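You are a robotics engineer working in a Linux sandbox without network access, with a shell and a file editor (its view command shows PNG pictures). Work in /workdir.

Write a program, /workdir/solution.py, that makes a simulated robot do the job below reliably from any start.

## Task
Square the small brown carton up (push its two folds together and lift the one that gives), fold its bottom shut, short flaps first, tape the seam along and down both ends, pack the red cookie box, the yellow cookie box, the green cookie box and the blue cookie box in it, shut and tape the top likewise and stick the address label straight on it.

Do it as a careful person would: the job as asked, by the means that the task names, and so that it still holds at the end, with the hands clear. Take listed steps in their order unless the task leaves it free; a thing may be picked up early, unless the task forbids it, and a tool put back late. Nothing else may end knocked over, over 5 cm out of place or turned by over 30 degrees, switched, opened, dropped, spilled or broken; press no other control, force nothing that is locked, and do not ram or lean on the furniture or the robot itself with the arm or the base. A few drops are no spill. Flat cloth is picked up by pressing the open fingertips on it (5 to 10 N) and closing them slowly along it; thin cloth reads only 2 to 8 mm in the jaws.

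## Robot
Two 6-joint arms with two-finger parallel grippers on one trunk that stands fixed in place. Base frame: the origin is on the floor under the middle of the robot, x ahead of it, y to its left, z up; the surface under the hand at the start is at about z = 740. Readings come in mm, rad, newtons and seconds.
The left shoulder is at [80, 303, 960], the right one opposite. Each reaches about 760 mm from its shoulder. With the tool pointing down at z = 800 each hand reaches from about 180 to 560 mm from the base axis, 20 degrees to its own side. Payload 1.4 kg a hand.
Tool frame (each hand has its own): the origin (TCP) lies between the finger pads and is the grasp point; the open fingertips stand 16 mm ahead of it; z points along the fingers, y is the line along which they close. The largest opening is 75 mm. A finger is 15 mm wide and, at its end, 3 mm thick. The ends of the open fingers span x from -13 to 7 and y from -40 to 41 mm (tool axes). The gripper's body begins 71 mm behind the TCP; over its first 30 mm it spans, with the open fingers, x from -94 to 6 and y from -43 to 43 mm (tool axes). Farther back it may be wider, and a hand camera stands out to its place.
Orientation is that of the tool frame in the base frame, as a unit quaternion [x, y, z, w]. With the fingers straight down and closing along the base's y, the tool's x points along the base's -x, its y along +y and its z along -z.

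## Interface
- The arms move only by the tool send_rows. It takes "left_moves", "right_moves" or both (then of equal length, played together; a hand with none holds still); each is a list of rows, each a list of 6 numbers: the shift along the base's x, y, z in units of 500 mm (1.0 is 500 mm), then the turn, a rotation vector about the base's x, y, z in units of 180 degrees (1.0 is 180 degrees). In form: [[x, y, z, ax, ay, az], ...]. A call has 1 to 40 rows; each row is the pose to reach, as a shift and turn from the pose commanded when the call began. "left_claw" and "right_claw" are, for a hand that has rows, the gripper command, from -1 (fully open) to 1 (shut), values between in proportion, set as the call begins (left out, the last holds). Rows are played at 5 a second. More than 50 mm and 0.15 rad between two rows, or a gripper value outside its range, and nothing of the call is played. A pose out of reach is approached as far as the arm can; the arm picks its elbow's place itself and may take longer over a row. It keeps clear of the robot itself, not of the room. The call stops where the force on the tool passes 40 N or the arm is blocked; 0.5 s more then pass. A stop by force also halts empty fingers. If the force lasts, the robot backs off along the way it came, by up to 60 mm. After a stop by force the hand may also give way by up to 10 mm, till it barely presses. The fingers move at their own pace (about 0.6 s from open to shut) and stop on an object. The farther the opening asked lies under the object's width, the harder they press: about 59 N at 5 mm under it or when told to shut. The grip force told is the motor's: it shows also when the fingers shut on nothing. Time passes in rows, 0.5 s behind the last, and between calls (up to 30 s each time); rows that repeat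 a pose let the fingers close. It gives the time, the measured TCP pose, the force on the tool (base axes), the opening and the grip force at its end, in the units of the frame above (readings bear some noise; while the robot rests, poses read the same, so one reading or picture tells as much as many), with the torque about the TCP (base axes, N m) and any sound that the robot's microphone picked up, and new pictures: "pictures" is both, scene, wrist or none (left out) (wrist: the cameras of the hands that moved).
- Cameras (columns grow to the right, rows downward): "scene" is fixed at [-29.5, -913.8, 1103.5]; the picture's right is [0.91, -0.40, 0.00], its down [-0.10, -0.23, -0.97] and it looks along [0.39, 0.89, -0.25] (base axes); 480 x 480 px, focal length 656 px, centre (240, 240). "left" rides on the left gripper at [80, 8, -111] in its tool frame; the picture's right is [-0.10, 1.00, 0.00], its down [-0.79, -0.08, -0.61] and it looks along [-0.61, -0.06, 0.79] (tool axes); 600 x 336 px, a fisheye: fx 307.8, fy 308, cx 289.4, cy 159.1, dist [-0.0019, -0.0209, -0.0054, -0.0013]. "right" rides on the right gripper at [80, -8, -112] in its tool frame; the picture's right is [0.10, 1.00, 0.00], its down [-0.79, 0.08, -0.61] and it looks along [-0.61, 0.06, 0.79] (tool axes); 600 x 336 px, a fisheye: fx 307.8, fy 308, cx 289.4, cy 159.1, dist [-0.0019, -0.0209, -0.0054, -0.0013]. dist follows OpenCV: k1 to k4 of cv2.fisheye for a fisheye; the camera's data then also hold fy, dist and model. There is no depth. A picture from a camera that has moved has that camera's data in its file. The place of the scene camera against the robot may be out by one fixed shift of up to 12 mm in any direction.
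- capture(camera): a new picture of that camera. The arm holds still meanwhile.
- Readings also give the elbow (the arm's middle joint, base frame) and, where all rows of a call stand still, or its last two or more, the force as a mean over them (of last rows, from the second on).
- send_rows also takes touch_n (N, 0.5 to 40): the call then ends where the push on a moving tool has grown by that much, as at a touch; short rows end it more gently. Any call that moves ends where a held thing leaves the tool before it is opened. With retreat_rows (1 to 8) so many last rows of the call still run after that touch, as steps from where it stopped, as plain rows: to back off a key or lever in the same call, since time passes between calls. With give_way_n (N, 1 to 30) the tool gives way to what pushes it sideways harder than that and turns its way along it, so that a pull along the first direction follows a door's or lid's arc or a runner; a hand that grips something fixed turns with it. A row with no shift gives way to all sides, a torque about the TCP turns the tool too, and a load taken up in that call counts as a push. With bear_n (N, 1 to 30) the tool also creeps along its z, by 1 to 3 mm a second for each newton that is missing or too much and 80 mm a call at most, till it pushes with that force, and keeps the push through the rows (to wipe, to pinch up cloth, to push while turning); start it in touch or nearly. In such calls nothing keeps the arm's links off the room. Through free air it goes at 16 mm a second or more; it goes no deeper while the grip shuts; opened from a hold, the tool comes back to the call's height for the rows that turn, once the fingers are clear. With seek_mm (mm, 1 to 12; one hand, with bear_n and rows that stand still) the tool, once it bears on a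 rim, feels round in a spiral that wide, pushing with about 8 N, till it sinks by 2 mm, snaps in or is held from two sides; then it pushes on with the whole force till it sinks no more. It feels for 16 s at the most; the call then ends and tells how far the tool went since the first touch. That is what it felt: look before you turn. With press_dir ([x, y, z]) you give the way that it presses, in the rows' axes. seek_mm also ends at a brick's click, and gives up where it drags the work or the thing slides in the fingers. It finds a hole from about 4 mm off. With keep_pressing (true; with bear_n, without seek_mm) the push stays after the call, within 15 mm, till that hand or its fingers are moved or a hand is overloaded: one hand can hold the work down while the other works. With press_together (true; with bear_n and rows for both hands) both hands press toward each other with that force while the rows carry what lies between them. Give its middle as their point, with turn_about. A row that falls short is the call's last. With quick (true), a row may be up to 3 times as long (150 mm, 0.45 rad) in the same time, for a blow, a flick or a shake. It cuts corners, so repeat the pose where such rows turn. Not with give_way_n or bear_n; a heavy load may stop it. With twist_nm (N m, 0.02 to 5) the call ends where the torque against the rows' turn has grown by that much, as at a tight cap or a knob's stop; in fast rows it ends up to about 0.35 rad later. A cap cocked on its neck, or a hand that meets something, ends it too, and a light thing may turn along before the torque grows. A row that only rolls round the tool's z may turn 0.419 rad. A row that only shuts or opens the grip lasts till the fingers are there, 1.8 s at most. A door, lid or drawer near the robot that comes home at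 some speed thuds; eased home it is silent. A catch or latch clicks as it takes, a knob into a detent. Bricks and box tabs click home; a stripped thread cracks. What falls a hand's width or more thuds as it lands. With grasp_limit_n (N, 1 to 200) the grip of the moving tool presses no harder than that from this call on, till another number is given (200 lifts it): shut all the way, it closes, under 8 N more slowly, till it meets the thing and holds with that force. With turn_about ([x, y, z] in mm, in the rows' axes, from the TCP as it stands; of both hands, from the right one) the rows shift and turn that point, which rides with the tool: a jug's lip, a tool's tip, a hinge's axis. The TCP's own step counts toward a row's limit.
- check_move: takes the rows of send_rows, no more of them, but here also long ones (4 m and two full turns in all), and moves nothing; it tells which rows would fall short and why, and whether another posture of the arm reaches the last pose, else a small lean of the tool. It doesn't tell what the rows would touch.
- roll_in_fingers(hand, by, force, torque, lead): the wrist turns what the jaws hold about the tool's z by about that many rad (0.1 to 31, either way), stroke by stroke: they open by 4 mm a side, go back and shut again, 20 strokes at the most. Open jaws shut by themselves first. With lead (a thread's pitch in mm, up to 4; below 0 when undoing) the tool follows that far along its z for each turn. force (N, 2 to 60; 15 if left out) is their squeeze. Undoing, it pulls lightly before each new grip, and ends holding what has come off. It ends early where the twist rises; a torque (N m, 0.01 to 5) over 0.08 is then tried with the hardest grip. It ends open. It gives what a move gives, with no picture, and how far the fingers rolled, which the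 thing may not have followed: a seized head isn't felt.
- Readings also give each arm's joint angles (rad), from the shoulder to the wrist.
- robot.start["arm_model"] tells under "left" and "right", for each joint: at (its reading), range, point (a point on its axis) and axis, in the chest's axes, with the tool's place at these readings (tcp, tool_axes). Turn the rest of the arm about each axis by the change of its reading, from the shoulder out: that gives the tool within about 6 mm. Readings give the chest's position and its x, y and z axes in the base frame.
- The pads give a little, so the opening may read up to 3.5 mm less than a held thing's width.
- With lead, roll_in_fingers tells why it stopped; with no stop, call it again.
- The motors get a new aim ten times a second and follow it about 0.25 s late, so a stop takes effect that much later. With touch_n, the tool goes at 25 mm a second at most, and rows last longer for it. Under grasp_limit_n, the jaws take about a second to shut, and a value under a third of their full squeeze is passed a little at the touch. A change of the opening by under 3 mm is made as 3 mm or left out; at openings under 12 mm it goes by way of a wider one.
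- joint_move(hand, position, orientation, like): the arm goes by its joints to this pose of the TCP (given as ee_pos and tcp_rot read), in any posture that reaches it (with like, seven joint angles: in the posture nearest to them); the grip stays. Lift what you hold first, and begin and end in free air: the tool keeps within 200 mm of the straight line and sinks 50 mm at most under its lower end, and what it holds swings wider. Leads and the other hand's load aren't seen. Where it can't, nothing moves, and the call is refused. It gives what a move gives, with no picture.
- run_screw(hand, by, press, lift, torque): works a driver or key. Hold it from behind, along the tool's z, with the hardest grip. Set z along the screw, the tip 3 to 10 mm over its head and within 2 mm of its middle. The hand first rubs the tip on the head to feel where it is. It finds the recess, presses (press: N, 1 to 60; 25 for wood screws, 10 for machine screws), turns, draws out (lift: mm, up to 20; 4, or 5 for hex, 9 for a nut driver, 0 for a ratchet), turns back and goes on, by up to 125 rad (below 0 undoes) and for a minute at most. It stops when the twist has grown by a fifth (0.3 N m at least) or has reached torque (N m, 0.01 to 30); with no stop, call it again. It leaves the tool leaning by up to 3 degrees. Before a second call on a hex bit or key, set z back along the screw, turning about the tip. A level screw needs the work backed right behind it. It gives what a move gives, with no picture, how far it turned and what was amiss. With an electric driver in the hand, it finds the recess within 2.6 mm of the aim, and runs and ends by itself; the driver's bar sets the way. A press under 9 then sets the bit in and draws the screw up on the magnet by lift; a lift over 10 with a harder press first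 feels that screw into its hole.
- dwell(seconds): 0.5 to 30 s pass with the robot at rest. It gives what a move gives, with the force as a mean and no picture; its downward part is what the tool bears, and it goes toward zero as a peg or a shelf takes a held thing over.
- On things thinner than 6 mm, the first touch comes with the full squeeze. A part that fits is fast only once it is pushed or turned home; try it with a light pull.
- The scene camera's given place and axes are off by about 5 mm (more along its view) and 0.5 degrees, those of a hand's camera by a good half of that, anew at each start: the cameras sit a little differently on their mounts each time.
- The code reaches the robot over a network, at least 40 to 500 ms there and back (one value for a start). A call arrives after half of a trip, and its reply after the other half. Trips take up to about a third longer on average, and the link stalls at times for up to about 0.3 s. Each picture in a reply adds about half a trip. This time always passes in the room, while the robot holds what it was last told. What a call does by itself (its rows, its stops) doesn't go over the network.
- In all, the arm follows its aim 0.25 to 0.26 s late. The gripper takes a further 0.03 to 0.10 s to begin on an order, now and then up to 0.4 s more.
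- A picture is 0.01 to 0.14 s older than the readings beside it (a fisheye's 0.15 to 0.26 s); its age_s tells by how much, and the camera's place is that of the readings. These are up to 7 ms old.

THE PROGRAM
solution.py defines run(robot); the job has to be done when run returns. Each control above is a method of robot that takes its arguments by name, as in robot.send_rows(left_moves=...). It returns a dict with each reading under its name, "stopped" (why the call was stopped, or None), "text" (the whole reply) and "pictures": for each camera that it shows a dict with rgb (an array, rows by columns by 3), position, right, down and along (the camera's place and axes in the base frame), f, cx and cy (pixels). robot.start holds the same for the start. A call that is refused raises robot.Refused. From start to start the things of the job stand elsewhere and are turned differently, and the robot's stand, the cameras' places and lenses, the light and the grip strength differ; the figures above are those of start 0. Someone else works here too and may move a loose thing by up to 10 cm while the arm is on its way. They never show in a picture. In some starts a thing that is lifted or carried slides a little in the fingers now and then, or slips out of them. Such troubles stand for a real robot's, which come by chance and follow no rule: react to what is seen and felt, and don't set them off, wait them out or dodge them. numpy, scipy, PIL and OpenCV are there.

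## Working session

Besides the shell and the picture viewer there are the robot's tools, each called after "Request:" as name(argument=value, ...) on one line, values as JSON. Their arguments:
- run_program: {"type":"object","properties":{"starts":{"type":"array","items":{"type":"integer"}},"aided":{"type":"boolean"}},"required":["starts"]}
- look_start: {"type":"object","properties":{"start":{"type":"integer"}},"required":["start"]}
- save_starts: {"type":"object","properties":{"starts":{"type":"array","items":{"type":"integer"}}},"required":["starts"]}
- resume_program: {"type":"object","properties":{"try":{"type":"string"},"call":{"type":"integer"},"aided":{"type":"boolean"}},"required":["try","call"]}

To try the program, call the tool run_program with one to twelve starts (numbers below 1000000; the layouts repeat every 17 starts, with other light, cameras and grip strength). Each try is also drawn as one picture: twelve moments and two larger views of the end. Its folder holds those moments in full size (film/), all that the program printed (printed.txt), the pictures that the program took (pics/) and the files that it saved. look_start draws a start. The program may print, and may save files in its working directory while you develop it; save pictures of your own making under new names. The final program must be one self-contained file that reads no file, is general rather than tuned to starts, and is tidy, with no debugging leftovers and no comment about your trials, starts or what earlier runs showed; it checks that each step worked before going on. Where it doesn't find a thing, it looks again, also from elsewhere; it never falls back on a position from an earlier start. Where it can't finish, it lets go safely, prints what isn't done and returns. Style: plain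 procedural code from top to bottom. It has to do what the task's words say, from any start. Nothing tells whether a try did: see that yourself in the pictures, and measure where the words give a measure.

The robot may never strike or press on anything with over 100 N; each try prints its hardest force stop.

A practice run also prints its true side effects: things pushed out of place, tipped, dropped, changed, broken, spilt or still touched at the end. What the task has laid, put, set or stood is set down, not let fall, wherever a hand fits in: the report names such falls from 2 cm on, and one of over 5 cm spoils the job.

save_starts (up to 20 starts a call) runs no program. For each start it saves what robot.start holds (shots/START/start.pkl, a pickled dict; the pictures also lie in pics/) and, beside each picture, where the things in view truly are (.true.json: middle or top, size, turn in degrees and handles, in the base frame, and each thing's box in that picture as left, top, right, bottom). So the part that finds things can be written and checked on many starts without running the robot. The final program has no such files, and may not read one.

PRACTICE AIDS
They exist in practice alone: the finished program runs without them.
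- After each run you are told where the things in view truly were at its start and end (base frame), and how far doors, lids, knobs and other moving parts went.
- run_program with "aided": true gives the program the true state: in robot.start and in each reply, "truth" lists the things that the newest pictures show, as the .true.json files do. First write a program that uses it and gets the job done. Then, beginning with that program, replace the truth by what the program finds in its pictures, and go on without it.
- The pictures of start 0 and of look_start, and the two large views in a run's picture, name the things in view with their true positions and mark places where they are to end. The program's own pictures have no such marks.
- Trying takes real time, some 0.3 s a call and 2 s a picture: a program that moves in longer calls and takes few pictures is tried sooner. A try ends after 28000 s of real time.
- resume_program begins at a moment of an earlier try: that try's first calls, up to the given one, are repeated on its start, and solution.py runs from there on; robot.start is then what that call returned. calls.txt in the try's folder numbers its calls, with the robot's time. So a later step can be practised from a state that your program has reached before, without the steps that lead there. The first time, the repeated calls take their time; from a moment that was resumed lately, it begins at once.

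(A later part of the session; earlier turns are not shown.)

```bash
cd /workdir && wc -l m/*.py && cat m/h_flaps.py
```

```text
  201 m/a_geo.py
  238 m/b_arm.py
  208 m/c_eye.py
  185 m/d_find.py
   58 m/e_pose.py
  106 m/f_cookie.py
  154 m/g_open.py
  167 m/h_flaps.py
  251 m/i_tape.py
   81 m/j_pack.py
    8 m/z_run.py
 1657 total
# ---------------------------------------------------------------- folding the flaps

# Where along its hinge a flap is pinched, at what slant and at what radius.
PINCHES = {LEFT: (20, 35, 54), FAR: (-94, 68, 58)}
WORK_PLACE = vec(421, -10, -85)


def set_carton(place=None, **folds):
    """Note where the carton stands now and how far the named flaps are folded."""
    for k, name in enumerate(('right', 'far', 'left', 'near')):
        CARTON['folds'][k] = folds.get(name, CARTON['folds'][k])

    def shape(place):
        return standing_carton(place, CARTON['folds'], *place[3:])

    top = CARTON['rim'] + 75 * (min(CARTON['folds']) < 45)
    ring = [('brown', top, -.25, *patch) for s in (1, -1) for patch in ((125 * s, 0, 30, 150), (0, 100 * s, 200, 30))]
    KINDS['carton'] = dict(pattern=[('brown', z, 1.5, 0, 0, 200, 150) for z in (0, top)] + ring, top=top,
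                           colour='brown', shape=shape, rest=blocks(), bulk=shape, spread=(10, 10, 6, 3), searches=(32, 18, 10, 7))
    put('carton', PLACE['carton'] if place is None else place)


def sight_carton(hand):
    return sight('carton', PLACE['carton'][2] + np.arange(-48, 49, 4), hand)


def felt_place(hand):
    """Where the carton stands, by how far the hand that holds it has given way."""
    (p, R), (aimed_p, aimed_R) = where(hand), aim(hand)
    turn = np.degrees(rotvec(R @ aimed_R.T)[2])
    return vec(*(p + rz(turn) @ (spot(PLACE['carton']) - aimed_p))[:2], PLACE['carton'][2] + turn)


def holding(hand, side, place, fold=0):
    along, slant, radius = PINCHES[side]
    return pinch(hand, hinge_of(place, side, along), place[2] + side, fold, slant, radius)


def hold_flap(hand, side, width):
    """Pinch an upright flap."""
    pose = holding(hand, side, PLACE['carton'])
    travel(hand, above(behind(pose, 25), 35), jaw=width)
    go(hand, pose, step=15, hold=1)
    if not .4 < grip(hand, 0) < 10:
        raise RuntimeError('the fingers missed a flap')
    state('holds')  #D


def drag_carton(hand, goal):
    """Slide the carton to a place by the flap that this hand holds, leading the hand by what it lags."""
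    place, (p, R) = PLACE['carton'], where(hand)
    seat = (p - spot(place)) @ rz(place[2])
    upright = rz(-felt_place(hand)[2]) @ aim(hand)[1]

    def pose(at):
        return spot(at, *seat), rz(at[2]) @ upright

    lead = np.zeros(3)
    for _ in range(4):
        go(hand, above(pose(goal + lead), 4), step=15, turn=4, hold=2)
        set_carton(goal + lead)
        lag = goal - felt_place(hand)
        state(lag)  #D
        if length(lag * (1, 1, 3)) < 5:
            break
        lead = np.clip(lead + lag, (-25, -25, -8), (25, 25, 8))
    set_carton(goal - lag)
    go(hand, pose(goal - lag), hold=1)


def leave_flap(hand):
    grip(hand, 14)
    go(hand, above(behind(aim(hand), 55), 5), step=20)


def fold_flap(hand, side, along, yaw, pitch, roll, torque, beyond=()):
    """Push a flap flat with the pad of the outer finger while the other hand holds the carton.

    With angles beyond, the flap is bent on into the carton and let go, so that it stays down.
    """
    holder = OTHER[hand]
    hold = aim(holder)

    def poses(fold, radius, push=0, off=0, width=75):
        place = felt_place(holder)
        point, normal = flap_point(hinge_of(place, side, along), place[2] + side, fold, radius, 3 + off)
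        steep = np.interp(fold, (90, 150), (1, .55))
        R = ori(place[2] + yaw, pitch * steep, roll * steep)
        force = -push / radius * normal
        return {hand: pushing(hand, tip(point + np.sign(roll) * width / 2 * R[:, 1], R), (point, force)),
                holder: pushing(holder, hold, (point, force * (-1, -1, 0)), (hold[0], -2.5 * Z))}

    def felt_fold():
        place, (p, R) = felt_place(holder), where(hand)
        arm = (p + R @ vec(0, -37.5 * np.sign(roll), 16) - hinge_of(place, side)) @ rz(place[2] + side)
        log('   r', np.hypot(arm[0], arm[2]), place)  #D
        return np.degrees(np.arctan2(-arm[0], arm[2])) + 3

    travel(hand, above(poses(0, 45, off=22)[hand], 50), jaw=75)
    move(poses(0, 45, off=12), step=20, hold=1)
    fold = 0
    for _ in range(14):
        move(poses(fold, np.interp(fold, (0, 50, 90), (47, 56, 48)), torque), step=6, hold=1)
        felt = felt_fold()
        state((fold, round(felt), round(torque)))  #D
        if felt > 85:
            break
        torque, fold = np.clip(torque + 4 * (fold - felt), 100, 500), round(np.clip(felt + 20, 20, 90))
    else:
        raise RuntimeError('a flap did not fold')
    if beyond:
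        for width in (45, 15):
            move(poses(92, 48, 190, width=width), jaws={hand: width}, step=8, hold=1)
        move(*[poses(fold, 46, 210, width=15) for fold in beyond], step=8, hold=12)
        state('over')  #D
        move(*[poses(fold, 48, width=15) for fold in (125, 105, 85)], step=15)
        go(hand, above(aim(hand), 90))
        state('left it')  #D


def lid_pose(place, along, press, roll=0, width=56, pitch=56, pull=0):
    """The left fingers on the two long flaps; with a roll, the one on the far flap is higher."""
    R = ori(place[2], pitch, roll)
    point = spot(place, along, -28, CARTON['rim'] + 4) + R[:, 1] * width / 2
    return pushing('left', tip(point, R), (point, heading(place[2]) * pull - press * Z))


def fold_shut():
    """Fold the short flaps and then the long ones, which the left hand keeps down."""
    sight_carton('left')
    hold_flap('left', LEFT, 60)
    leave_flap('right')
    sight_carton('right')
    drag_carton('left', WORK_PLACE)
    state('dragged')  #D
    beyond = (110, 130, 150) if CARTON['rim'] > 150 else (110, 133)
    fold_flap('right', RIGHT, 0, 90, 15, 25, 190, beyond)
    set_carton(right=75)
    hold_flap('right', FAR, 40)
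    leave_flap('left')
    fold_flap('left', LEFT, 15, 90, 15, -25, 190, beyond)
    set_carton(left=75)
    place = felt_place('right')
    point = spot(place, 0, -25, CARTON['rim'] - 2)
    press = pushing('left', tip(point, ori(place[2] + 90, 28)), (point, -2 * Z))
    travel('left', above(press, 60), jaw=75)
    go('left', press, step=12, hold=1)
    state('pressed')  #D
    for fold in (25, 58):
        pose = holding('right', FAR, PLACE['carton'], fold)
        go('right', pushing('right', pose, (pose[0], -2 * Z)), step=10, hold=1)
        state(fold)  #D
    set_carton(right=88, left=88, far=58)
    go('left', above(press, 85))
    fold_flap('left', NEAR, -45, 0, 24, 25, 290)
    place = felt_place('right')
    leave_flap('right')
    state('right off')  #D
    for press, roll, width, pitch in ((10, 12, 70, 26), (13, 5, 62, 34), (14, 0, 56, 56)):
        go('left', lid_pose(place, -50, press, roll, width, pitch), jaw=width, step=6, turn=4, hold=1)
        state(roll)  #D
    set_carton(place, right=90, far=90, left=90, near=90)
    views = look_from('right', spot(place, 30, 0, CARTON['rim']), vec(-50, -170, 190))
    if not views or not confirm('carton', views, place):
        raise RuntimeError('the flaps do not lie flat')
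```

```bash
cd /workdir && cat m/c_eye.py && cat m/d_find.py
```

```text
# ---------------------------------------------------------------- seeing

# Hue, half its range and least saturation, in the plane of log(red / green) and log(green / blue).
TINTS = {'brown': (62, 35, .2), 'tape': (58, 15, .6), 'red': (0, 32, .33), 'yellow': (85, 16, .48),
         'green': (135, 37, .24), 'blue': (225, 40, .22)}


def ramp(x):
    return np.clip(.5 + x, 0, 1).astype(np.float32)


def project(view, points):
    """Pixels of points given in the camera's axes; far outside the picture for those it cannot see."""
    r = np.hypot(points[..., 0], points[..., 1]) + 1e-9
    angle = np.arctan2(r, points[..., 2])
    bent = np.where(angle < 1.3, angle * np.polyval(np.r_[view['dist'][::-1], 1], angle ** 2), 9) / r
    return points[..., :2] * bent[..., None] * (view['f'], view['fy']) + (view['cx'] - .5, view['cy'] - .5)


def eye(view):
    """True pose of the camera that took a view."""
    p, R = pose_at(view['hand'], view['q'])
    mount = ARM[view['hand']]['mount']
    return p + R @ (view['seat'][0] + mount[:3]), R @ rotation(mount[3:]) @ view['seat'][1]


def pixels(view, points):
    p, R = eye(view)
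    return project(view, (points - p) @ R)


def sample(plane, at):
    return map_coordinates(plane, [at[..., 1], at[..., 0]], order=1)


def develop(hand, picture):
    """A view: the picture split into colour shares, with a mask of where the robot does not hide the scene."""
    q = read_joints(hand)
    p, R = frames(hand, q)[-1]
    seat = (picture['position'] - p) @ R, R.T @ axes(vec(*picture['along']), vec(*picture['right']))
    view = dict(picture, hand=hand, q=q, seat=seat)
    rgb = cv2.GaussianBlur(picture['rgb'].astype(np.float32), (0, 0), .7)
    hidden = (cv2.blur(rgb.max(2), (5, 5)) < 14).astype(np.uint8)
    plate = np.array([(x, y, z) for x in (-75, 7) for y in (-43, 43) for z in (-70, -88)])
    for corners in (finger_points(opening(hand), 1), finger_points(opening(hand), -1), plate):
        lines = np.linspace(corners[:, None], corners[None], 5).reshape(-1, 3)
        at = project(view, (lines - seat[0]) @ seat[1])
        cv2.fillConvexPoly(hidden, cv2.convexHull(at.astype(np.int32)), 1)
    p, R = eye(view)
    for ball in np.concatenate(body(OTHER[hand], read_joints(OTHER[hand])) + (carried(where(hand), ARM[hand]['load']),)):
        centre = (ball[:3] - p) @ R
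        cv2.circle(hidden, project(view, centre).astype(int).tolist(), int(view['f'] * (ball[3] + 6) / length(centre)), 1, -1)
    view['open'] = 1 - cv2.dilate(hidden, np.ones((15, 15), np.uint8)).astype(np.float32)
    tint = -np.diff(np.log(rgb + 4), axis=2)
    dull = (length(tint) < .35) & (view['open'] > 0)
    light = np.log(rgb.mean(2) + 4)
    cast, level = (.7 * np.median(tint[dull], 0), np.percentile(light[dull], 60)) if dull.sum() > 3000 else (0, 4.8)
    hue, saturation = yaw_of((tint - cast).T).T, length(tint - cast)
    for name, (middle, width, least) in TINTS.items():
        view[name] = ramp((width - np.abs(wrap(hue - middle))) / 6) * ramp((saturation - least) / .2)
    view.update(grey=ramp((.22 - saturation) / .2), pale=ramp((light - level + .2) / .5), light=light)
    return view


def look(hand):
    return develop(hand, ask('capture', camera=hand)['pictures'][hand])


def viewpoints(hand, target, wish, spread, room=30):
    """Joint angles, well clear of everything, that put the camera near the point wish with the target in sight."""
    dice = np.random.default_rng(0)
    found = []
    for at in wish + dice.normal(0, spread, (500, 3)) * dice.uniform(.2, 1, (500, 1)):
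        ray = ry(-dice.uniform(18, 27)) @ rx(dice.uniform(-18, 18))
        R = axes(target - at, dice.normal(size=3)) @ ray.T
        q = joints(hand, (at - R @ vec(80, 0, -112), R))
        if np.minimum(q - LOW, HIGH - q).min() > .1:
            found.append(np.r_[q, length(at - wish)])
    found = np.array(found).reshape(-1, 7)
    found = found[clearance(hand, found[:, :6], 75) > room]
    return found[:, :6], found[:, 6]


def look_from(hand, target, offset, spread=60):
    """Views of the target from about this offset: one, or none if the arm cannot get there."""
    qs, miss = viewpoints(hand, target, target + offset, spread)
    cost = miss + 25 * length(qs - read_joints(hand))
    for q in qs[np.argsort(cost)[:3]]:
        if route(hand, joints(hand, aim(hand)), q, 75, 12):
            travel(hand, pose_at(hand, q), jaw=None if ARM[hand]['holds'] else 75, hold=1)
            return [look(hand)]
    return []


def first_hit(origin, points, boxes):
    """For the rays from origin through the points: the first box met (-1 for none), and how far along (1 = the point)."""
    reach = np.full((len(boxes) + 1, len(points)), 1e9)
    for k, (centre, R, half) in enumerate(boxes):
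        start, step = (origin - centre) @ R, (points - origin) @ R + 1e-9
        a, b = (-half - start) / step, (half - start) / step
        near, far = np.minimum(a, b).max(1), np.maximum(a, b).min(1)
        reach[k + 1] = np.where((near < far) & (near > 0), near, np.inf)
    return reach.argmin(0) - 1, reach.min(0)


def edge_marks(boxes):
    """Points every 7 mm along the edges of boxes: box number, place in the box and the edge's axis."""
    marks = []
    for k, (_, _, half) in enumerate(boxes):
        for axis in np.flatnonzero(half > 8):
            for s in np.linspace(-1, 1, int(half[axis] / 3.5) + 2)[1:-1]:
                marks += [(k, *np.roll((s, a, b), axis), axis) for a in (-1, 1) for b in (-1, 1)]
    return np.array(marks)


def mark_points(boxes, marks):
    centre, R, half = (np.array(part)[marks[:, 0].astype(int)] for part in zip(*boxes))
    along = R[np.arange(len(R)), :, marks[:, 4].astype(int)]
    return centre + np.einsum('nij,nj->ni', R, marks[:, 1:4] * half), along


def find_outline(view, colour, boxes, others, marks, search):
    """Pair the marks on the boxes' outline with the nearby edge of that colour in the view.

    Gives the marks that found an edge, its pixels, its normals, and how many marks were in sight.
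    """
    p, _ = eye(view)
    points, along = mark_points(boxes, marks)
    aside = unit(np.cross(along, points - p)) * .4
    hits = [first_hit(p, points + s * aside, boxes + others)[0] for s in (1, -1)]
    plus, minus = [(hit >= 0) & (hit < len(boxes)) for hit in hits]
    at = pixels(view, points)
    keep = (plus != minus) & (sample(view['open'], at) > .99)
    marks, points, along, aside, at = (v[keep] for v in (marks, points, along, aside * np.where(plus, -1, 1)[:, None], at))
    normal = unit(pixels(view, points + along) - at) @ [[0, 1], [-1, 0]]
    normal *= np.sign(((pixels(view, points + aside) - at) * normal).sum(1))[:, None]
    steps = np.arange(-search - 3, search + 3.1, .5)
    line = at[:, None] + normal[:, None] * steps[:, None]
    share, seen = sample(view[colour], line), sample(view['open'], line) > .99
    drop = (share[:, :-12] + share[:, 3:-9] - share[:, 9:-3] - share[:, 12:]) / 2 * seen[:, :-12] * seen[:, 12:]
    steps = steps[6:-6]
    best = (drop * (1 - .3 * np.abs(steps) / search)).argmax(1)
    peak = drop[np.arange(len(drop)), best]
    weight = np.maximum(drop - .6 * peak[:, None], 0) * (np.abs(steps - steps[best, None]) < 3) + 1e-9
    edge = at + normal * (weight @ steps / weight.sum(1))[:, None]
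    good = peak > .5
    return marks[good], edge[good], normal[good], len(good)


def fit(views, colour, shape, start, spread, cover, searches=(22, 12, 6, 4)):
    """Fit the numbers x of shape(x), a list of boxes, to the outline of a colour in the views.

    cover(x) lists the boxes that may hide them. Gives x and the share of the outline in sight
    that was found where it should be.
    """
    x = start = vec(*start)
    marks = edge_marks(shape(x))
    for search in searches:
        boxes = shape(x)
        found = [find_outline(view, colour, boxes, cover(x), marks, search) for view in views]

        def misses(x):
            boxes = shape(x)
            return np.concatenate([((pixels(view, mark_points(boxes, m)[0]) - edge) * normal).sum(1)
                                   for view, (m, edge, normal, _) in zip(views, found)])

        def cost(x):
            miss = misses(x)
            return np.r_[miss / (1 + (6 * miss / search) ** 2) ** .35, 4 * (x - start) / spread]

        x = least_squares(cost, x, x_scale=spread, max_nfev=6).x
    show_fit(views, shape(x), found)  #D
    return x, (np.abs(misses(x)) < search / 2).sum() / max(sum(f[3] for f in found), 20)


def locate(views, pattern, centre, radius, yaws):
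    """Best place for a pattern, and its score from -1 to 1.

    Each part of the pattern is (colour, height, weight, along, across, length, width): a patch that has
    the colour or, with a negative weight, lacks it.
    """
    cell = 4
    half = int(max(np.hypot(abs(u) + a / 2, abs(n) + b / 2) for *_, u, n, a, b in pattern) / cell) + 2
    steps = np.arange(-radius // cell - half, radius // cell + half + 1) * cell
    grid = np.stack(np.meshgrid(centre[0] + steps, centre[1] + steps, [TABLE], indexing='ij'), -1)[:, :, 0]
    rays = [eye(view)[0] - grid for view in views]
    weights = [(300 ** 2 * ray[..., 2] / length(ray) ** 3).astype(np.float32) ** 2 for ray in rays]
    votes = {}
    for height in {part[1] for part in pattern}:
        at = [pixels(view, grid + Z * height).astype(np.float32) for view in views]
        seen = [cv2.remap(view['open'], a, None, cv2.INTER_LINEAR) * w for view, a, w in zip(views, at, weights)]
        for colour in {part[0] for part in pattern if part[1] == height}:
            shares = [cv2.remap(view[colour], a, None, cv2.INTER_LINEAR) for view, a in zip(views, at)]
            votes[colour, height] = sum((2 * share - 1) * s for share, s in zip(shares, seen)) / (sum(seen) + .003)
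    best = (None, -2)
    for yaw in yaws:
        kernels = {key: np.zeros((2 * half + 1,) * 2, np.float32) for key in votes}
        for colour, height, weight, u, n, a, b in pattern:
            patch = np.stack(np.mgrid[u - a / 2 + 1:u + a / 2:2, n - b / 2 + 1:n + b / 2:2], -1).reshape(-1, 2)
            index = np.round(patch @ rz(yaw)[:2, :2].T / cell).astype(int) + half
            np.add.at(kernels[colour, height], tuple(index.T), weight / len(patch))
        score = sum(cv2.matchTemplate(votes[key], kernels[key], cv2.TM_CCORR) for key in votes)
        i, j = np.unravel_index(score.argmax(), score.shape)
        if score[i, j] > best[1]:
            best = vec(*grid[i + half, j + half, :2], yaw), score[i, j]
    return best[0], best[1] / sum(abs(part[2]) for part in pattern)


# ---------------------------------------------------------------- finding the things

COOKIES = ('red', 'yellow', 'green', 'blue')
SURE = .42


def flat_carton(place):
    """Boxes of the flat carton; the place is its middle, and its yaw points to the fold that gives."""
    boxes = [block(place, (u, 0, z), size) for u, z, size in (
        (-75, 1.5, (194, 250, 3)), (75, 9.7, (194, 250, 3)), (-75, 3, (200, 100, 6)), (75, 8.2, (200, 100, 6)))]
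    return boxes + [(spot(place, u, 0, z), rz(place[2]) @ ry(-2), vec(72, 122, 1.5)) for u, z in ((-100, 7.1), (100, 4.1))]


def leaflet(place):
    """The leaning leaflet with its prop; the place is its middle, and its yaw points to its back."""
    return [(spot(place, 0, 0, 133), rz(place[2]) @ ry(36), vec(6, 215, 168)), block(place, (50, 0, 65), (100, 430, 130))]


def blocks(*parts):
    return lambda place: [block(place, centre, size) for centre, size in parts]


def red_of_gun(place):
    hub = [(spot(place, 35, 8, 55), rz(place[2] + yaw), vec(36.5, 15.1, 1)) for yaw in range(0, 180, 45)]
    return hub + [block(place, (-91, -18, 29), (124, 22, 26))]


# How each thing looks: a pattern of patches to locate it, the colour and shape to fit, its other parts, its bulk.
KINDS = {
    'flat': dict(pattern=[('brown', 8, 2, 0, 0, 350, 250)] + [('brown', 8, -.2, 195 * s, 0, 30, 250) for s in (1, -1)]
                 + [('brown', 8, -.2, 0, 145 * s, 350, 30) for s in (1, -1)],
                 colour='brown', shape=flat_carton, rest=blocks(), bulk=blocks(((0, 0, 6), (350, 250, 12)))),
    'gun': dict(pattern=[('red', 35, 2, -91, -18, 120, 20), ('red', 56, 2, 35, 8, 52, 52), ('red', 35, -.3, -175, -18, 20, 20)]
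                + [('brown', 56, .3, 35 + u, 8 + n, 14, 14) for u, n in ((46, 0), (-46, 0), (0, 46), (0, -46))],
                colour='red', shape=red_of_gun, rest=blocks(((28, 8, 27), (124, 90, 53))),
                bulk=blocks(((-88, -18, 22), (132, 26, 44)), ((30, 8, 29), (122, 112, 58)), ((118, -35, 29), (72, 60, 58)))),
    'label': dict(pattern=[('pale', 75, 3, 0, 0, 112, 74), ('pale', 75, -1, 71, 0, 22, 110)]
                  + [('pale', 75, -1, 14, 49 * s, 88, 16) for s in (1, -1)] + [('grey', 75, 1, 26, 0, 116, 116)],
                  colour='pale', shape=blocks(((0, 0, 75), (114, 76, .2))), rest=blocks(),
                  bulk=blocks(((26, 0, 37), (118, 120, 75)), ((0, 0, 75), (114, 76, 2)))),
    'leaflet': dict(pattern=[('brown', z, w, u, n, 30, b) for z, u, row in ((190, 41, (155, 50, -55, -160)), (115, -13, (155, 50, -55)),
                                                                          (40, -68, (102, -104)))
                             for middle in row for w, n, b in ((1, middle, 50), (-.4, middle - 55, 16), (-.4, middle + 55, 16))],
                    bulk=leaflet),
    **{name: dict(pattern=[('grey', 38, 1.5, 0, 0, 44, 26)] + [(name, 38, 1, u, n, 10, 14) for u in (-28, 28) for n in (-18, 18)]
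                  + [('brown', 38, .4, 39 * s, 0, 4, 48) for s in (1, -1)]
                  + [(name, 38, -.4, 0, 34 * s, 60, 8) for s in (1, -1)],
                  colour=name, shape=blocks(((0, 0, 19), (70, 54, 38))),
                  rest=blocks(((38.6, 0, 19), (7, 54, 38)), ((-38.6, 0, 19), (7, 54, 38))),
                  bulk=blocks(((0, 0, 19), (84, 54, 38)))) for name in COOKIES},
}


def put(name, place):
    PLACE[name] = vec(place[0], place[1], wrap(place[2]))
    SOLID[name] = KINDS[name]['bulk'](place)


def around(name):
    """Boxes of all other things."""
    return [box for other in set(SOLID) - {name, 'table', 'unknown', 'wall'} for box in SOLID[other]]


def confirm(name, views, place):
    """Fit a thing to the views from about this place and note where it is; False if it does not show."""
    kind = {'spread': (10, 10, 10), 'searches': (22, 12, 6, 4), **KINDS[name]}
    share = 1
    if 'shape' in kind:
        place, share = fit(views, kind['colour'], kind['shape'], np.r_[place, 0][:len(kind['spread'])], vec(*kind['spread']),
                           lambda x: kind['rest'](x) + around(name), kind['searches'])
    log(name, place, share, miss(name, place))  #D
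    if share > SURE:
        put(name, place)
    return share > SURE


def find(name, views, centre, radius, yaws=range(0, 360, 5)):
    place, score = locate(views, KINDS[name]['pattern'], centre, radius, yaws)
    if score < .45: log('weak', name, place, score)  #D
    return score > .2 and confirm(name, views, place)


def calibrate(views, place):
    """Find the joint offsets and camera mounts with which all views agree on the flat carton."""
    def shape(x):
        for hand, part in zip(HANDS, x[3:].reshape(2, -1)):
            q = solve(hand, vec(350, 300 * SIDE[hand], 850), DOWN)
            base = frames(hand, q)[-1][0] - frames(hand, q + part[:6])[-1][0] + part[12:]
            ARM[hand].update(offset=part[:6].copy(), mount=part[6:12].copy(), base=base)
        return flat_carton(x)

    per_arm = np.r_[np.radians([.7, .7, .7, 2.5, 2.5, 2.5]), 2, 2, 2, np.radians([.3, .3, .3]), 2.5, 2.5, 2.5]
    x, share = fit(views, 'brown', shape, np.r_[place, np.zeros(30)], np.r_[30, 30, 8, per_arm, per_arm],
                   lambda x: SOLID['trunk'], (45, 25, 12, 6, 4))
    shape(x)
    for hand in HANDS:
        ARM[hand]['aim'] = where(hand) + (0,)
    return x[:3], share


def right_way_round(views, place):
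    """The flat carton's place or its half turn, whichever has the dark slots between the upper flaps."""
    def slot_light(place):
        points = np.array([[spot(place, u, s * n, 10) for u in range(-33, -16, 2)] for s in (1, -1) for n in range(58, 118, 6)])
        lines = np.concatenate([sample(view['light'], at)[sample(view['open'], at).min(1) > .99]
                                for view in views for at in [pixels(view, points)]])
        return (lines.min(1) - lines.max(1)).sum() / (len(lines) + 1)

    return min((place, place + (0, 0, 180)), key=slot_light)


def sweep(hand):
    """Views of this hand's side of the table from high up."""
    views = []
    for swing, reach, yaw in ((25, 270, 95), (25, 270, 25), (-5, 260, -5), (-5, 400, -5), (-35, 400, -35), (-45, 280, -45)):
        travel(hand, (shoulder(hand) + heading(SIDE[hand] * swing) * reach + Z * 5, ori(SIDE[hand] * yaw)), jaw=75, hold=1)
        views.append(look(hand))
    return views


def sight(name, yaws=range(0, 360, 5), hand=None):
    """Look at a thing again: from near by, from elsewhere and at last all over the table."""
    target = spot(PLACE[name], up=KINDS[name].get('top', 0) * .6)
    hand = hand or min(HANDS, key=lambda h: length(target - shoulder(h)))
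    views = []
    for turn in (0, 60, -60):
        views += look_from(hand, target, heading(yaw_of(shoulder(hand) - target) + turn) * 130 + Z * 300)
        if views and find(name, views, target, 150, yaws):
            return PLACE[name]
    for hand in HANDS:
        travel(OTHER[hand], home(OTHER[hand]))
        for x, y in ((300, 430), (520, 350), (520, 80), (330, 120)):
            views += look_from(hand, vec(x, y * SIDE[hand], TABLE), vec(-100, 0, 330))
    if find(name, views, (400, 50), 640, yaws):
        return PLACE[name]
    raise RuntimeError(f'the {name} was not found')


def survey():
    """Look the table over, calibrate both arms on the flat carton and note where everything lies."""
    SOLID['unknown'] = [block((0, 0, 0), (0, 0, 45), (3000, 3000, 90))]
    SOLID['unknown'] += [leaflet((*heading(yaw)[:2] * 620, yaw))[0] for yaw in (-20, 15, 50)]
    SOLID['wall'] = [block((0, 0, 0), (0, 800 * s, 500), (3000, 400, 1000)) for s in (1, -1)]
    views = []
    for hand in reversed(HANDS):
        travel(OTHER[hand], home(OTHER[hand]))
        views += sweep(hand)
    place, score = locate(views, KINDS['flat']['pattern'], (400, 100), 320, range(0, 180, 4))
    if score < .3:
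        raise RuntimeError('the flat carton was not found')
    middle = spot(place)
    for hand in HANDS:
        qs = np.concatenate([viewpoints(hand, middle, middle + heading(yaw) * 150 + Z * 290, 70)[0] for yaw in range(0, 360, 72)])
        chosen = [read_joints(hand)]
        for _ in range(9):
            chosen.append(qs[length((qs[:, None] - chosen) * (1, 1, 1, 1, 1, .5)).min(1).argmax()])
        for q in sorted(chosen[1:], key=lambda q: q[5]):
            if route(hand, joints(hand, aim(hand)), q, 75, 20):
                travel(hand, pose_at(hand, q), hold=1)
                views.append(look(hand))
        travel(hand, home(hand))
    place, share = calibrate(views, right_way_round(views, calibrate(views, place)[0]))
    log('cal', place, share, miss('flat', place))  #D
    for h in HANDS: log(h, np.degrees(ARM[h]['offset']), ARM[h]['base'], ARM[h]['mount'][:3], np.degrees(ARM[h]['mount'][3:]))  #D
    put('flat', place)
    for name in ('leaflet', 'gun', 'label') + COOKIES:
        PLACE[name] = place
        if not find(name, views, (400, 50), 640):
            sight(name)
    del SOLID['unknown']
    mark_table()


def mark_table():
    """Note the part of the table that may be used: it runs along the leaflet, from the label's end to the left."""
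    points = np.array([spot(place) - spot(PLACE['leaflet']) for place in PLACE.values()]) @ rz(PLACE['leaflet'][2])
    depth, right = 30 - points[:, 0].min(), points[:, 1].min()
    ROOM['top'] = block(PLACE['leaflet'], (-depth / 2, right + 470, 0), (depth, 1020, 2000))
    GUN['home'] = PLACE['gun']


def on_table(place):
    return -box_distance(spot(place), ROOM['top'])
```

```bash
cd /workdir && cat m/b_arm.py m/e_pose.py m/j_pack.py m/z_run.py
```

```text
# ---------------------------------------------------------------- moving
# All poses are true ones: the joint offsets that the cameras find are taken out on the way to the robot.

ROBOT = {}
NOW = {}
ARM = {}
PLACE = {}
SOLID = {}
CARTON = {}
GUN = {}
ROOM = {}


def ask(control, **arguments):
    reply = getattr(ROBOT['link'], control)(**arguments)
    NOW.update(reply, heard=reply.get('heard') or '')
    return reply


def begin(robot):
    ROBOT['link'] = robot
    for store in (NOW, ARM, PLACE, SOLID, CARTON, GUN, ROOM):
        store.clear()
    NOW.update(robot.start)
    for hand in HANDS:
        ARM[hand] = dict(offset=np.zeros(6), base=np.zeros(3), mount=np.zeros(6), load=np.zeros((0, 4)), holds=False)
        rest(hand)
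    SOLID['table'] = [block((0, 0, 0), (0, 0, -200), (4000, 4000, 400))]
    SOLID['trunk'] = [block((0, 0, 0), (0, 0, 100), (350, 1000, 80)), block((0, 0, 0), (10, 0, 600), (100, 90, 1000))]


def read_joints(hand):
    return np.delete(NOW[hand + '_joint angles'], 2)


def pose_at(hand, q):
    p, R = frames(hand, q + ARM[hand]['offset'])[-1]
    return p + ARM[hand]['base'], R


def where(hand):
    return pose_at(hand, read_joints(hand))


def aim(hand):
    return ARM[hand]['aim'][:2]


def opening(hand):
    return NOW[hand + '_opening']


def joints(hand, pose):
    return solve(hand, pose[0] - ARM[hand]['base'], pose[1]) - ARM[hand]['offset']


def slack(hand, pose):
    """Degrees that the tightest joint has left at this pose."""
    q = joints(hand, pose)
    return np.degrees(np.minimum(q - LOW, HIGH - q).min())


def rest(hand):
    """Take the measured pose as the commanded one, as the robot does after a stop."""
    sent = vec(*NOW[hand + '_ee_pos']), Rotation.from_quat(NOW[hand + '_tcp_rot']).as_matrix(), 0
    ARM[hand].update(sent=sent, aim=where(hand) + (0,), drift=np.zeros(6))


def pushing(hand, pose, *loads):
    """The pose with the preload at which the soft joints exert these (point, force) loads."""
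    links = frames(hand, joints(hand, pose) + ARM[hand]['offset'])
    torque = [sum(np.cross(at - ARM[hand]['base'] - p, force) for at, force in loads) @ R[:, k]
              for (p, R), k in zip(links, JOINT_AXES)]
    return pose[0], pose[1], torque * senses(hand) / STIFFNESS


def pieces(starts, ends, step, turn):
    """Cut the moves of the hands into equally many pieces of at most step mm and turn degrees."""
    count = max(max(length(ends[h][0] - starts[h][0]) / step,
                    np.degrees(length(rotvec(ends[h][1] @ starts[h][1].T))) / turn) for h in ends)
    return [{h: between(starts[h], ends[h], s) for h in ends} for s in np.linspace(0, 1, int(count) + 2)[1:]]


def make_rows(goals, step, turn):
    """Rows that go straight through the goals, each a {hand: pose}, and lead the joints by their friction.

    Each row gives, for each hand, the pose to send, the pose aimed at, the way the joints drift and the goal's number.
    """
    rows = [{h: ARM[h] for h in goals[0]}]
    before = {h: joints(h, aim(h)) + ARM[h]['aim'][2] for h in goals[0]}
    for number, goal in enumerate(goals):
        goal = {h: (tuple(pose) + (0,))[:3] for h, pose in goal.items()}
        for piece in pieces({h: rows[-1][h]['aim'] for h in goal}, goal, step, turn):
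            raw, drift = {}, {}
            for h, pose in piece.items():
                if slack(h, pose) < -6:
                    log('REACH', h, pose[0], np.degrees(joints(h, pose)))  #D
                    raise RuntimeError(f'a pose lies out of the {h} arm\'s reach')
                watch(h, pose)  #D
                q = joints(h, pose) + pose[2]
                drift[h] = np.clip(rows[-1][h]['drift'] + (q - before[h]) / np.radians(.2), -1, 1)
                before[h] = q
                raw[h] = frames(h, np.clip(q + FRICTION * drift[h], LOW + .01, HIGH - .01))[-1] + (0,)
            rows += [{h: dict(sent=sent[h], aim=piece[h], drift=drift[h], goal=number) for h in goal}
                     for sent in pieces({h: rows[-1][h]['sent'] for h in goal}, raw, 48, 8.3)]
    return rows[1:]


def as_moves(rows):
    return {h + '_moves': [np.r_[(row[h]['sent'][0] - p) / 500, rotvec(row[h]['sent'][1] @ R.T) / np.pi].tolist() for row in rows]
            for h in rows[0] for p, R, _ in [ARM[h]['sent']]}


def allowed(*goals):
    """Whether the robot itself would go through these goals."""
    return 'fall short' not in ask('check_move', **as_moves(make_rows(goals, 44, 8)[:40]))['text']


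def move(*goals, step=35, turn=7, hold=0, jaws=None, **options):
    """Go straight through the goals, each a {hand: pose}.

    Raises RuntimeError if the robot stops on the way, except where open fingers merely part from a thing.
    """
    for h in jaws or {}:
        ARM[h]['holds'] = False
    rows = make_rows(goals, step, turn)
    rows += rows[-1:] * hold
    claws = {h + '_claw': float(1 - width / 37.5) for h, width in (jaws or {}).items()}
    for first in range(0, len(rows), 40):
        part = rows[first:first + 40]
        reply = ask('send_rows', **as_moves(part), **claws, **options)
        if reply['stopped'] or 'out of reach' in reply['text']:
            aims = {h: ARM[h]['aim'] for h in HANDS}
            for h in HANDS if reply['stopped'] else goals[0]:
                rest(h)
            parted = re.search(r'row (\d+) \((\w+) hand\): the held thing left', reply['stopped'] or '')
            if parted and not ARM[parted[2]]['holds']:
                left_over = goals[part[:int(parted[1])][-1][next(iter(goals[0]))]['goal']:]
                return move(*[{**aims, **goal} for goal in left_over], step=step, turn=turn, hold=hold, **options)
            raise RuntimeError(f'a move was stopped ({reply["stopped"] or "out of reach"})')
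        for h, row in part[-1].items():
            ARM[h].update(row)


def go(hand, *poses, jaw=None, **options):
    move(*[{hand: pose} for pose in poses], jaws=None if jaw is None else {hand: jaw}, **options)


def shift(hand, by, **options):
    go(hand, (aim(hand)[0] + by, aim(hand)[1]), **options)


def grip(hand, width, force=200):
    """Set the jaws where the hand stands; gives the opening that they come to."""
    ask('send_rows', **{hand + '_moves': [[0.] * 6] * 4, hand + '_claw': float(1 - width / 37.5)}, grasp_limit_n=force)
    ARM[hand]['holds'] = width == 0
    return opening(hand)


def body(hand, q, width=None):
    """Balls of the upper arm, of the forearm, and of the hand with what it holds."""
    links = [(p + ARM[hand]['base'], R) for p, R in frames(hand, q + ARM[hand]['offset'])]
    tool = np.r_[hand_balls(opening(hand) if width is None else width), ARM[hand]['load']]
    return arm_balls(links) + (carried(links[-1], tool),)


def clearance(hand, q, width=None, ignore=()):
    """Least distance of the arm from all that is known, for one set of joint angles or many."""
    upper, fore, tool = body(hand, q, width)
    balls = np.concatenate([fore, tool], -2)
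    gaps = [ball_gap(tool, upper)]
    if 'arm' not in ignore:
        other = np.concatenate(body(OTHER[hand], joints(OTHER[hand], aim(OTHER[hand]))))
        gaps.append(ball_gap(np.concatenate([upper, balls], -2), other) - 25)
    for name in set(SOLID) - set(ignore):
        gaps += [(box_distance(balls[..., :3], box) - balls[..., 3]).min(-1) for box in SOLID[name]]
    return np.min(gaps, 0)


def fits(hand, poses, width, ignore=(), room=5, spare=4):
    """Whether the arm reaches all these poses and is clear there."""
    return (all(slack(hand, pose) > spare for pose in poses)
            and clearance(hand, np.array([joints(hand, pose) for pose in poses]), width, ignore).min() > room)


def route(hand, start, goal, width, room):
    """Joint-space corners of a way that keeps room mm clear, or less near its ends; None if there is none."""
    ends = [(pose_at(hand, q)[0], q, clearance(hand, q, width)) for q in (start, goal)]

    def free(a, b):
        way = np.linspace(a, b, 3 + int(np.abs((b - a) * (2, 2, 2, 1, 1, .6)).max() / .06))
        p = pose_at(hand, way)[0]
        need = np.min([gap - 1.5 + .12 * (length(p - at) + 40 * length(way - q)) for at, q, gap in ends], 0)
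        return all((clearance(hand, way[k::4], width) > np.minimum(need[k::4], room)).all() for k in range(min(4, len(way))))

    if free(start, goal):
        return [goal]
    dice = np.random.default_rng(0)
    vias = [joints(hand, (p + Z * up - R[:, 2] * back, R)) for p, R in (pose_at(hand, start), pose_at(hand, goal))
            for up in (0, 40, 90, 150) for back in (0, 40, 90) if up or back]
    corners = np.array([start, goal, joints(hand, home(hand))])
    vias = np.r_[vias, dice.dirichlet((1, 1, .6), 300) @ corners + dice.normal(0, 1, (300, 6)) * dice.uniform(.1, .6, (300, 1))]
    vias = np.clip(vias, LOW + .06, HIGH - .06)
    vias = vias[clearance(hand, vias, width) > room]
    near_start, near_goal = [], []
    for via in vias[np.argsort(length(vias - start) + length(vias - goal))][:90]:
        a, b = free(start, via), free(via, goal)
        if a and b:
            return [via, goal]
        for first, second in [(via, v) for v in near_goal[-4:] if a] + [(v, via) for v in near_start[-4:] if b]:
            if free(first, second):
                return [first, second, goal]
        near_start += [via] * a
        near_goal += [via] * b
    return None


def travel(hand, pose, jaw=None, **options):
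    """Go to a pose by the joints, round all that is in the way."""
    start, goal = joints(hand, aim(hand)), joints(hand, pose)
    width = max(opening(hand), jaw or 0)
    corners = route(hand, start, goal, width, 28) or route(hand, start, goal, width, 12)
    if corners is None:
        log('NO WAY', hand, pose[0], why(hand, start, width), why(hand, goal, width))  #D
        raise RuntimeError(f'the {hand} arm finds no free way')
    poses = []
    for a, b in zip([start] + corners, corners):
        p = pose_at(hand, np.linspace(a, b, 9))[0]
        count = int(max(8 * length(np.diff(p, axis=0)).max() / 40, length(b - a) / .2)) + 2
        poses += [pose_at(hand, q) for q in np.linspace(a, b, count)[1:]]
    go(hand, *[p + tuple(pose[2:]) for p in poses], jaw=jaw, **{'step': 44, 'turn': 8, **options})
    if options.get('hold') and length(where(hand)[0] - aim(hand)[0]) > 8: log('lag', hand, where(hand)[0] - aim(hand)[0])  #D


def home(hand):
    return vec(300, 300 * SIDE[hand], 1010), ori(0, 15)


# ---------------------------------------------------------------- the carton's shape, and poses of the hands

RIGHT, FAR, LEFT, NEAR = 0, 90, 180, 270
ROLLER = vec(142, -52, 0)
GUN_BALLS = np.array([(x, -18, 0, 15) for x in range(-140, -20, 22)] + [(142, -52, z, 11.5) for z in (-18, 0, 18)]
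                     + [(*heading(yaw)[:2] * 34 + (35, 8), z, 22) for yaw in range(0, 360, 45) for z in (-12, 12)]
                     + [(110, -28, z, 18) for z in (-12, 12)])


def flap_point(hinge, out, fold, radius, off):
    """A point at a radius from a flap's hinge and off its inner face, and the flap's outward normal."""
    R = rz(out) @ ry(-fold)
    return hinge + R @ vec(off, 0, radius), R[:, 0]


def hinge_of(place, side, along=0):
    """A point on the upper hinge of the wall that faces side degrees off the carton's long axis."""
    long_wall = side % 180 != 0
    return spot((place[0], place[1], place[2] + side), 75 if long_wall else 100, along, CARTON['rim'] - 3 * (not long_wall))


def standing_carton(place, folds=(0, 0, 0, 0), shear=0):
    """Walls and upper flaps, with the flaps' folds in the order of the sides 0, 90, 180 and 270."""
    boxes = []
    for k, fold in enumerate(folds):
        long_wall = k % 2
        out = place[2] + 90 * k + shear * (not long_wall)
        hinge = spot(place, up=CARTON['rim'] - 3 * (not long_wall)) + heading(place[2] + 90 * k + shear * long_wall) * (100, 75)[long_wall]
        half = (75, 100)[long_wall]
        height = hinge[2] - TABLE
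        boxes.append((hinge + heading(out) * 1.5 - Z * height / 2, rz(out), vec(1.5, half + 1, height / 2)))
        boxes.append((flap_point(hinge, out, fold, 37.5, 1.5)[0], rz(out) @ ry(-fold), vec(1.5, half + 1, 37.5)))
    return boxes


def pinch(hand, hinge, out, fold, slant, radius):
    """Pose that pinches a flap at a radius from its hinge, the fingers slanted along the flap from the hand's side."""
    R = rz(out) @ ry(-fold) @ rx(-SIDE[hand] * slant)
    return flap_point(hinge, out, fold, radius, 1.5)[0], R @ axes(-Z, Y * SIDE[hand])


def gun_axes(way, lift):
    """Axes of the upright gun that rolls toward the yaw way, its handle leading at the angle lift."""
    return rz(way) @ ry(-lift) @ np.c_[-X, Z, Y]


def gun_pose(roller, R, push=np.zeros(3)):
    """Pose of the right hand that bears the gun with its roller here, pushing with this force."""
    origin = roller - R @ ROLLER
    pose = origin + R @ GUN['grip'][0], R @ GUN['grip'][1]
    return pushing('right', pose, (origin + R @ vec(14, -3, 0), 5 * Z), (roller, push))


def hold_gun(grip):
    GUN['grip'] = grip
    ARM['right']['load'] = np.c_[(GUN_BALLS[:, :3] - grip[0]) @ grip[1], GUN_BALLS[:, 3]]


# ---------------------------------------------------------------- turning the carton over and packing it

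# Fingertips along, across and above the carton's middle, and the hand's roll, on the way down to a near or far corner.
WAYS_IN = {NEAR: ((28, 0, 219, 14), (42, -11, 140, 2), (50, -18, 90, 0), (52, -21, 60, 0), (53, -22, 32, 0)),
           FAR: ((28, 8, 219, 14), (42, 24, 140, 15), (50, 35, 90, 17), (52, 40, 62, 17), (53, 41, 42, 17))}
PACKING_PLACE = vec(362, 88, -124)


def squeezing(place, height, turn, half, force=0):
    """Both hands' shut fingers nearly level against the end walls, rolled by turn."""
    poses = {}
    for hand in HANDS:
        inward = heading(place[2]) * SIDE[hand]
        z = unit(inward + .22 * heading(place[2] + 90) - .19 * Z)
        point = spot(place, up=height) - inward * half
        R = rotation(-SIDE[hand] * z * np.radians(turn)) @ axes(z, -Z)
        poses[hand] = pushing(hand, tip(point, R), (point, force * inward))
    return poses


def turn_over():
    """Squeeze the carton between both hands, roll it over in the air and stand it on its taped bottom."""
    place, end = sight_carton('right'), vec(425, 0, -90)
    for hand, pose in squeezing(place, 105, 105, 135).items():
        travel(hand, pose, jaw=0)
    move(squeezing(place, 105, 105, 108), step=6, hold=1)
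    move(squeezing(place, 105, 105, 105, 8), step=1, hold=3)
    state('squeezed')  #D
    move(squeezing(end, 163, 105, 105, 8), step=12, hold=1)
    state('lifted')  #D
    if length(behind(where('left'), -16)[0] - behind(where('right'), -16)[0]) < 190:
        raise RuntimeError('the carton slid from between the hands')
    move(*[squeezing(end, 163, turn, 105, 8) for turn in range(75, -76, -30)], step=12, turn=5, hold=1)
    state('rolled')  #D
    move(squeezing(end, 70, -75, 105, 8), step=8, hold=2)
    state('down')  #D
    move(squeezing(end, 70, -75, 108), squeezing(end, 80, -75, 135), step=4)
    CARTON.update(rim=103, folds=[0, 0, 0, 0])
    set_carton(end)
    for hand in HANDS:
        travel(hand, home(hand))


def packing_poses(end, row):
    """The way down into the corner between two walls; the camera passes over the flap at that end."""
    place = felt_place('right')
    return [tip(spot(place, along if end == RIGHT else -along, across, up), rz(place[2]) @ rx(roll) @ ori(180 - end, PACK_PITCH))
            for along, across, up, roll in WAYS_IN[row]]


def put_in(name, end, row):
    """Lower the held cookie box into a corner of the carton, let go and see that it lies there."""
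    poses = packing_poses(end, row)
    travel('left', poses[0])
    go('left', *poses[1:], step=14, turn=4, hold=2)
    log(name, truth(name)); state('in')  #D
    grip('left', 61)
    drop_load('left')
    go('left', *poses[-2::-1], step=14, turn=4, hold=1)
    score = locate([look('left')], KINDS[name]['pattern'], poses[-1][0], 32, PLACE['carton'][2] + vec(-10, 0, 10))[1]
    log(name, truth(name), score); state('out')  #D
    return score > .2


def pack():
    """Draw the carton to where the left hand reaches both its ends, and put the cookie boxes in."""
    sight_carton('right')
    hold_flap('right', FAR, 50)
    drag_carton('right', PACKING_PLACE)
    sight_carton('left')
    for end, row in ((LEFT, NEAR), (LEFT, FAR), (RIGHT, NEAR), (RIGHT, FAR)):
        name = max((name for name in COOKIES if name in SOLID), key=lambda name: packable(name, PLACE[name], 4))
        for _ in range(4):
            rearrange(name, lambda place, margin: packable(name, place, 4 + margin / 4))
            if take_cookie('left', name, next(packing_grips(name, PLACE[name], 4))):
                break
        else:
            raise RuntimeError(f'the {name} cookie box could not be taken')
        put_in(name, end, row)


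STEPS = [('finding the things', survey), ('laying the carton straight', lay_flat_straight),
         ('squaring the carton up', square_up), ('standing it bottom up', stand_on_its_top),
         ('folding its bottom shut', fold_shut), ('taking the tape gun', take_gun), ('taping the bottom', tape_seam),
         ('laying the tape gun aside', park_gun), ('turning the carton over', turn_over), ('packing the cookie boxes', pack),
         ('folding the top shut', fold_shut), ('taking the tape gun again', take_gun), ('taping the top', tape_seam),
         ('putting the tape gun back', return_gun)]
```

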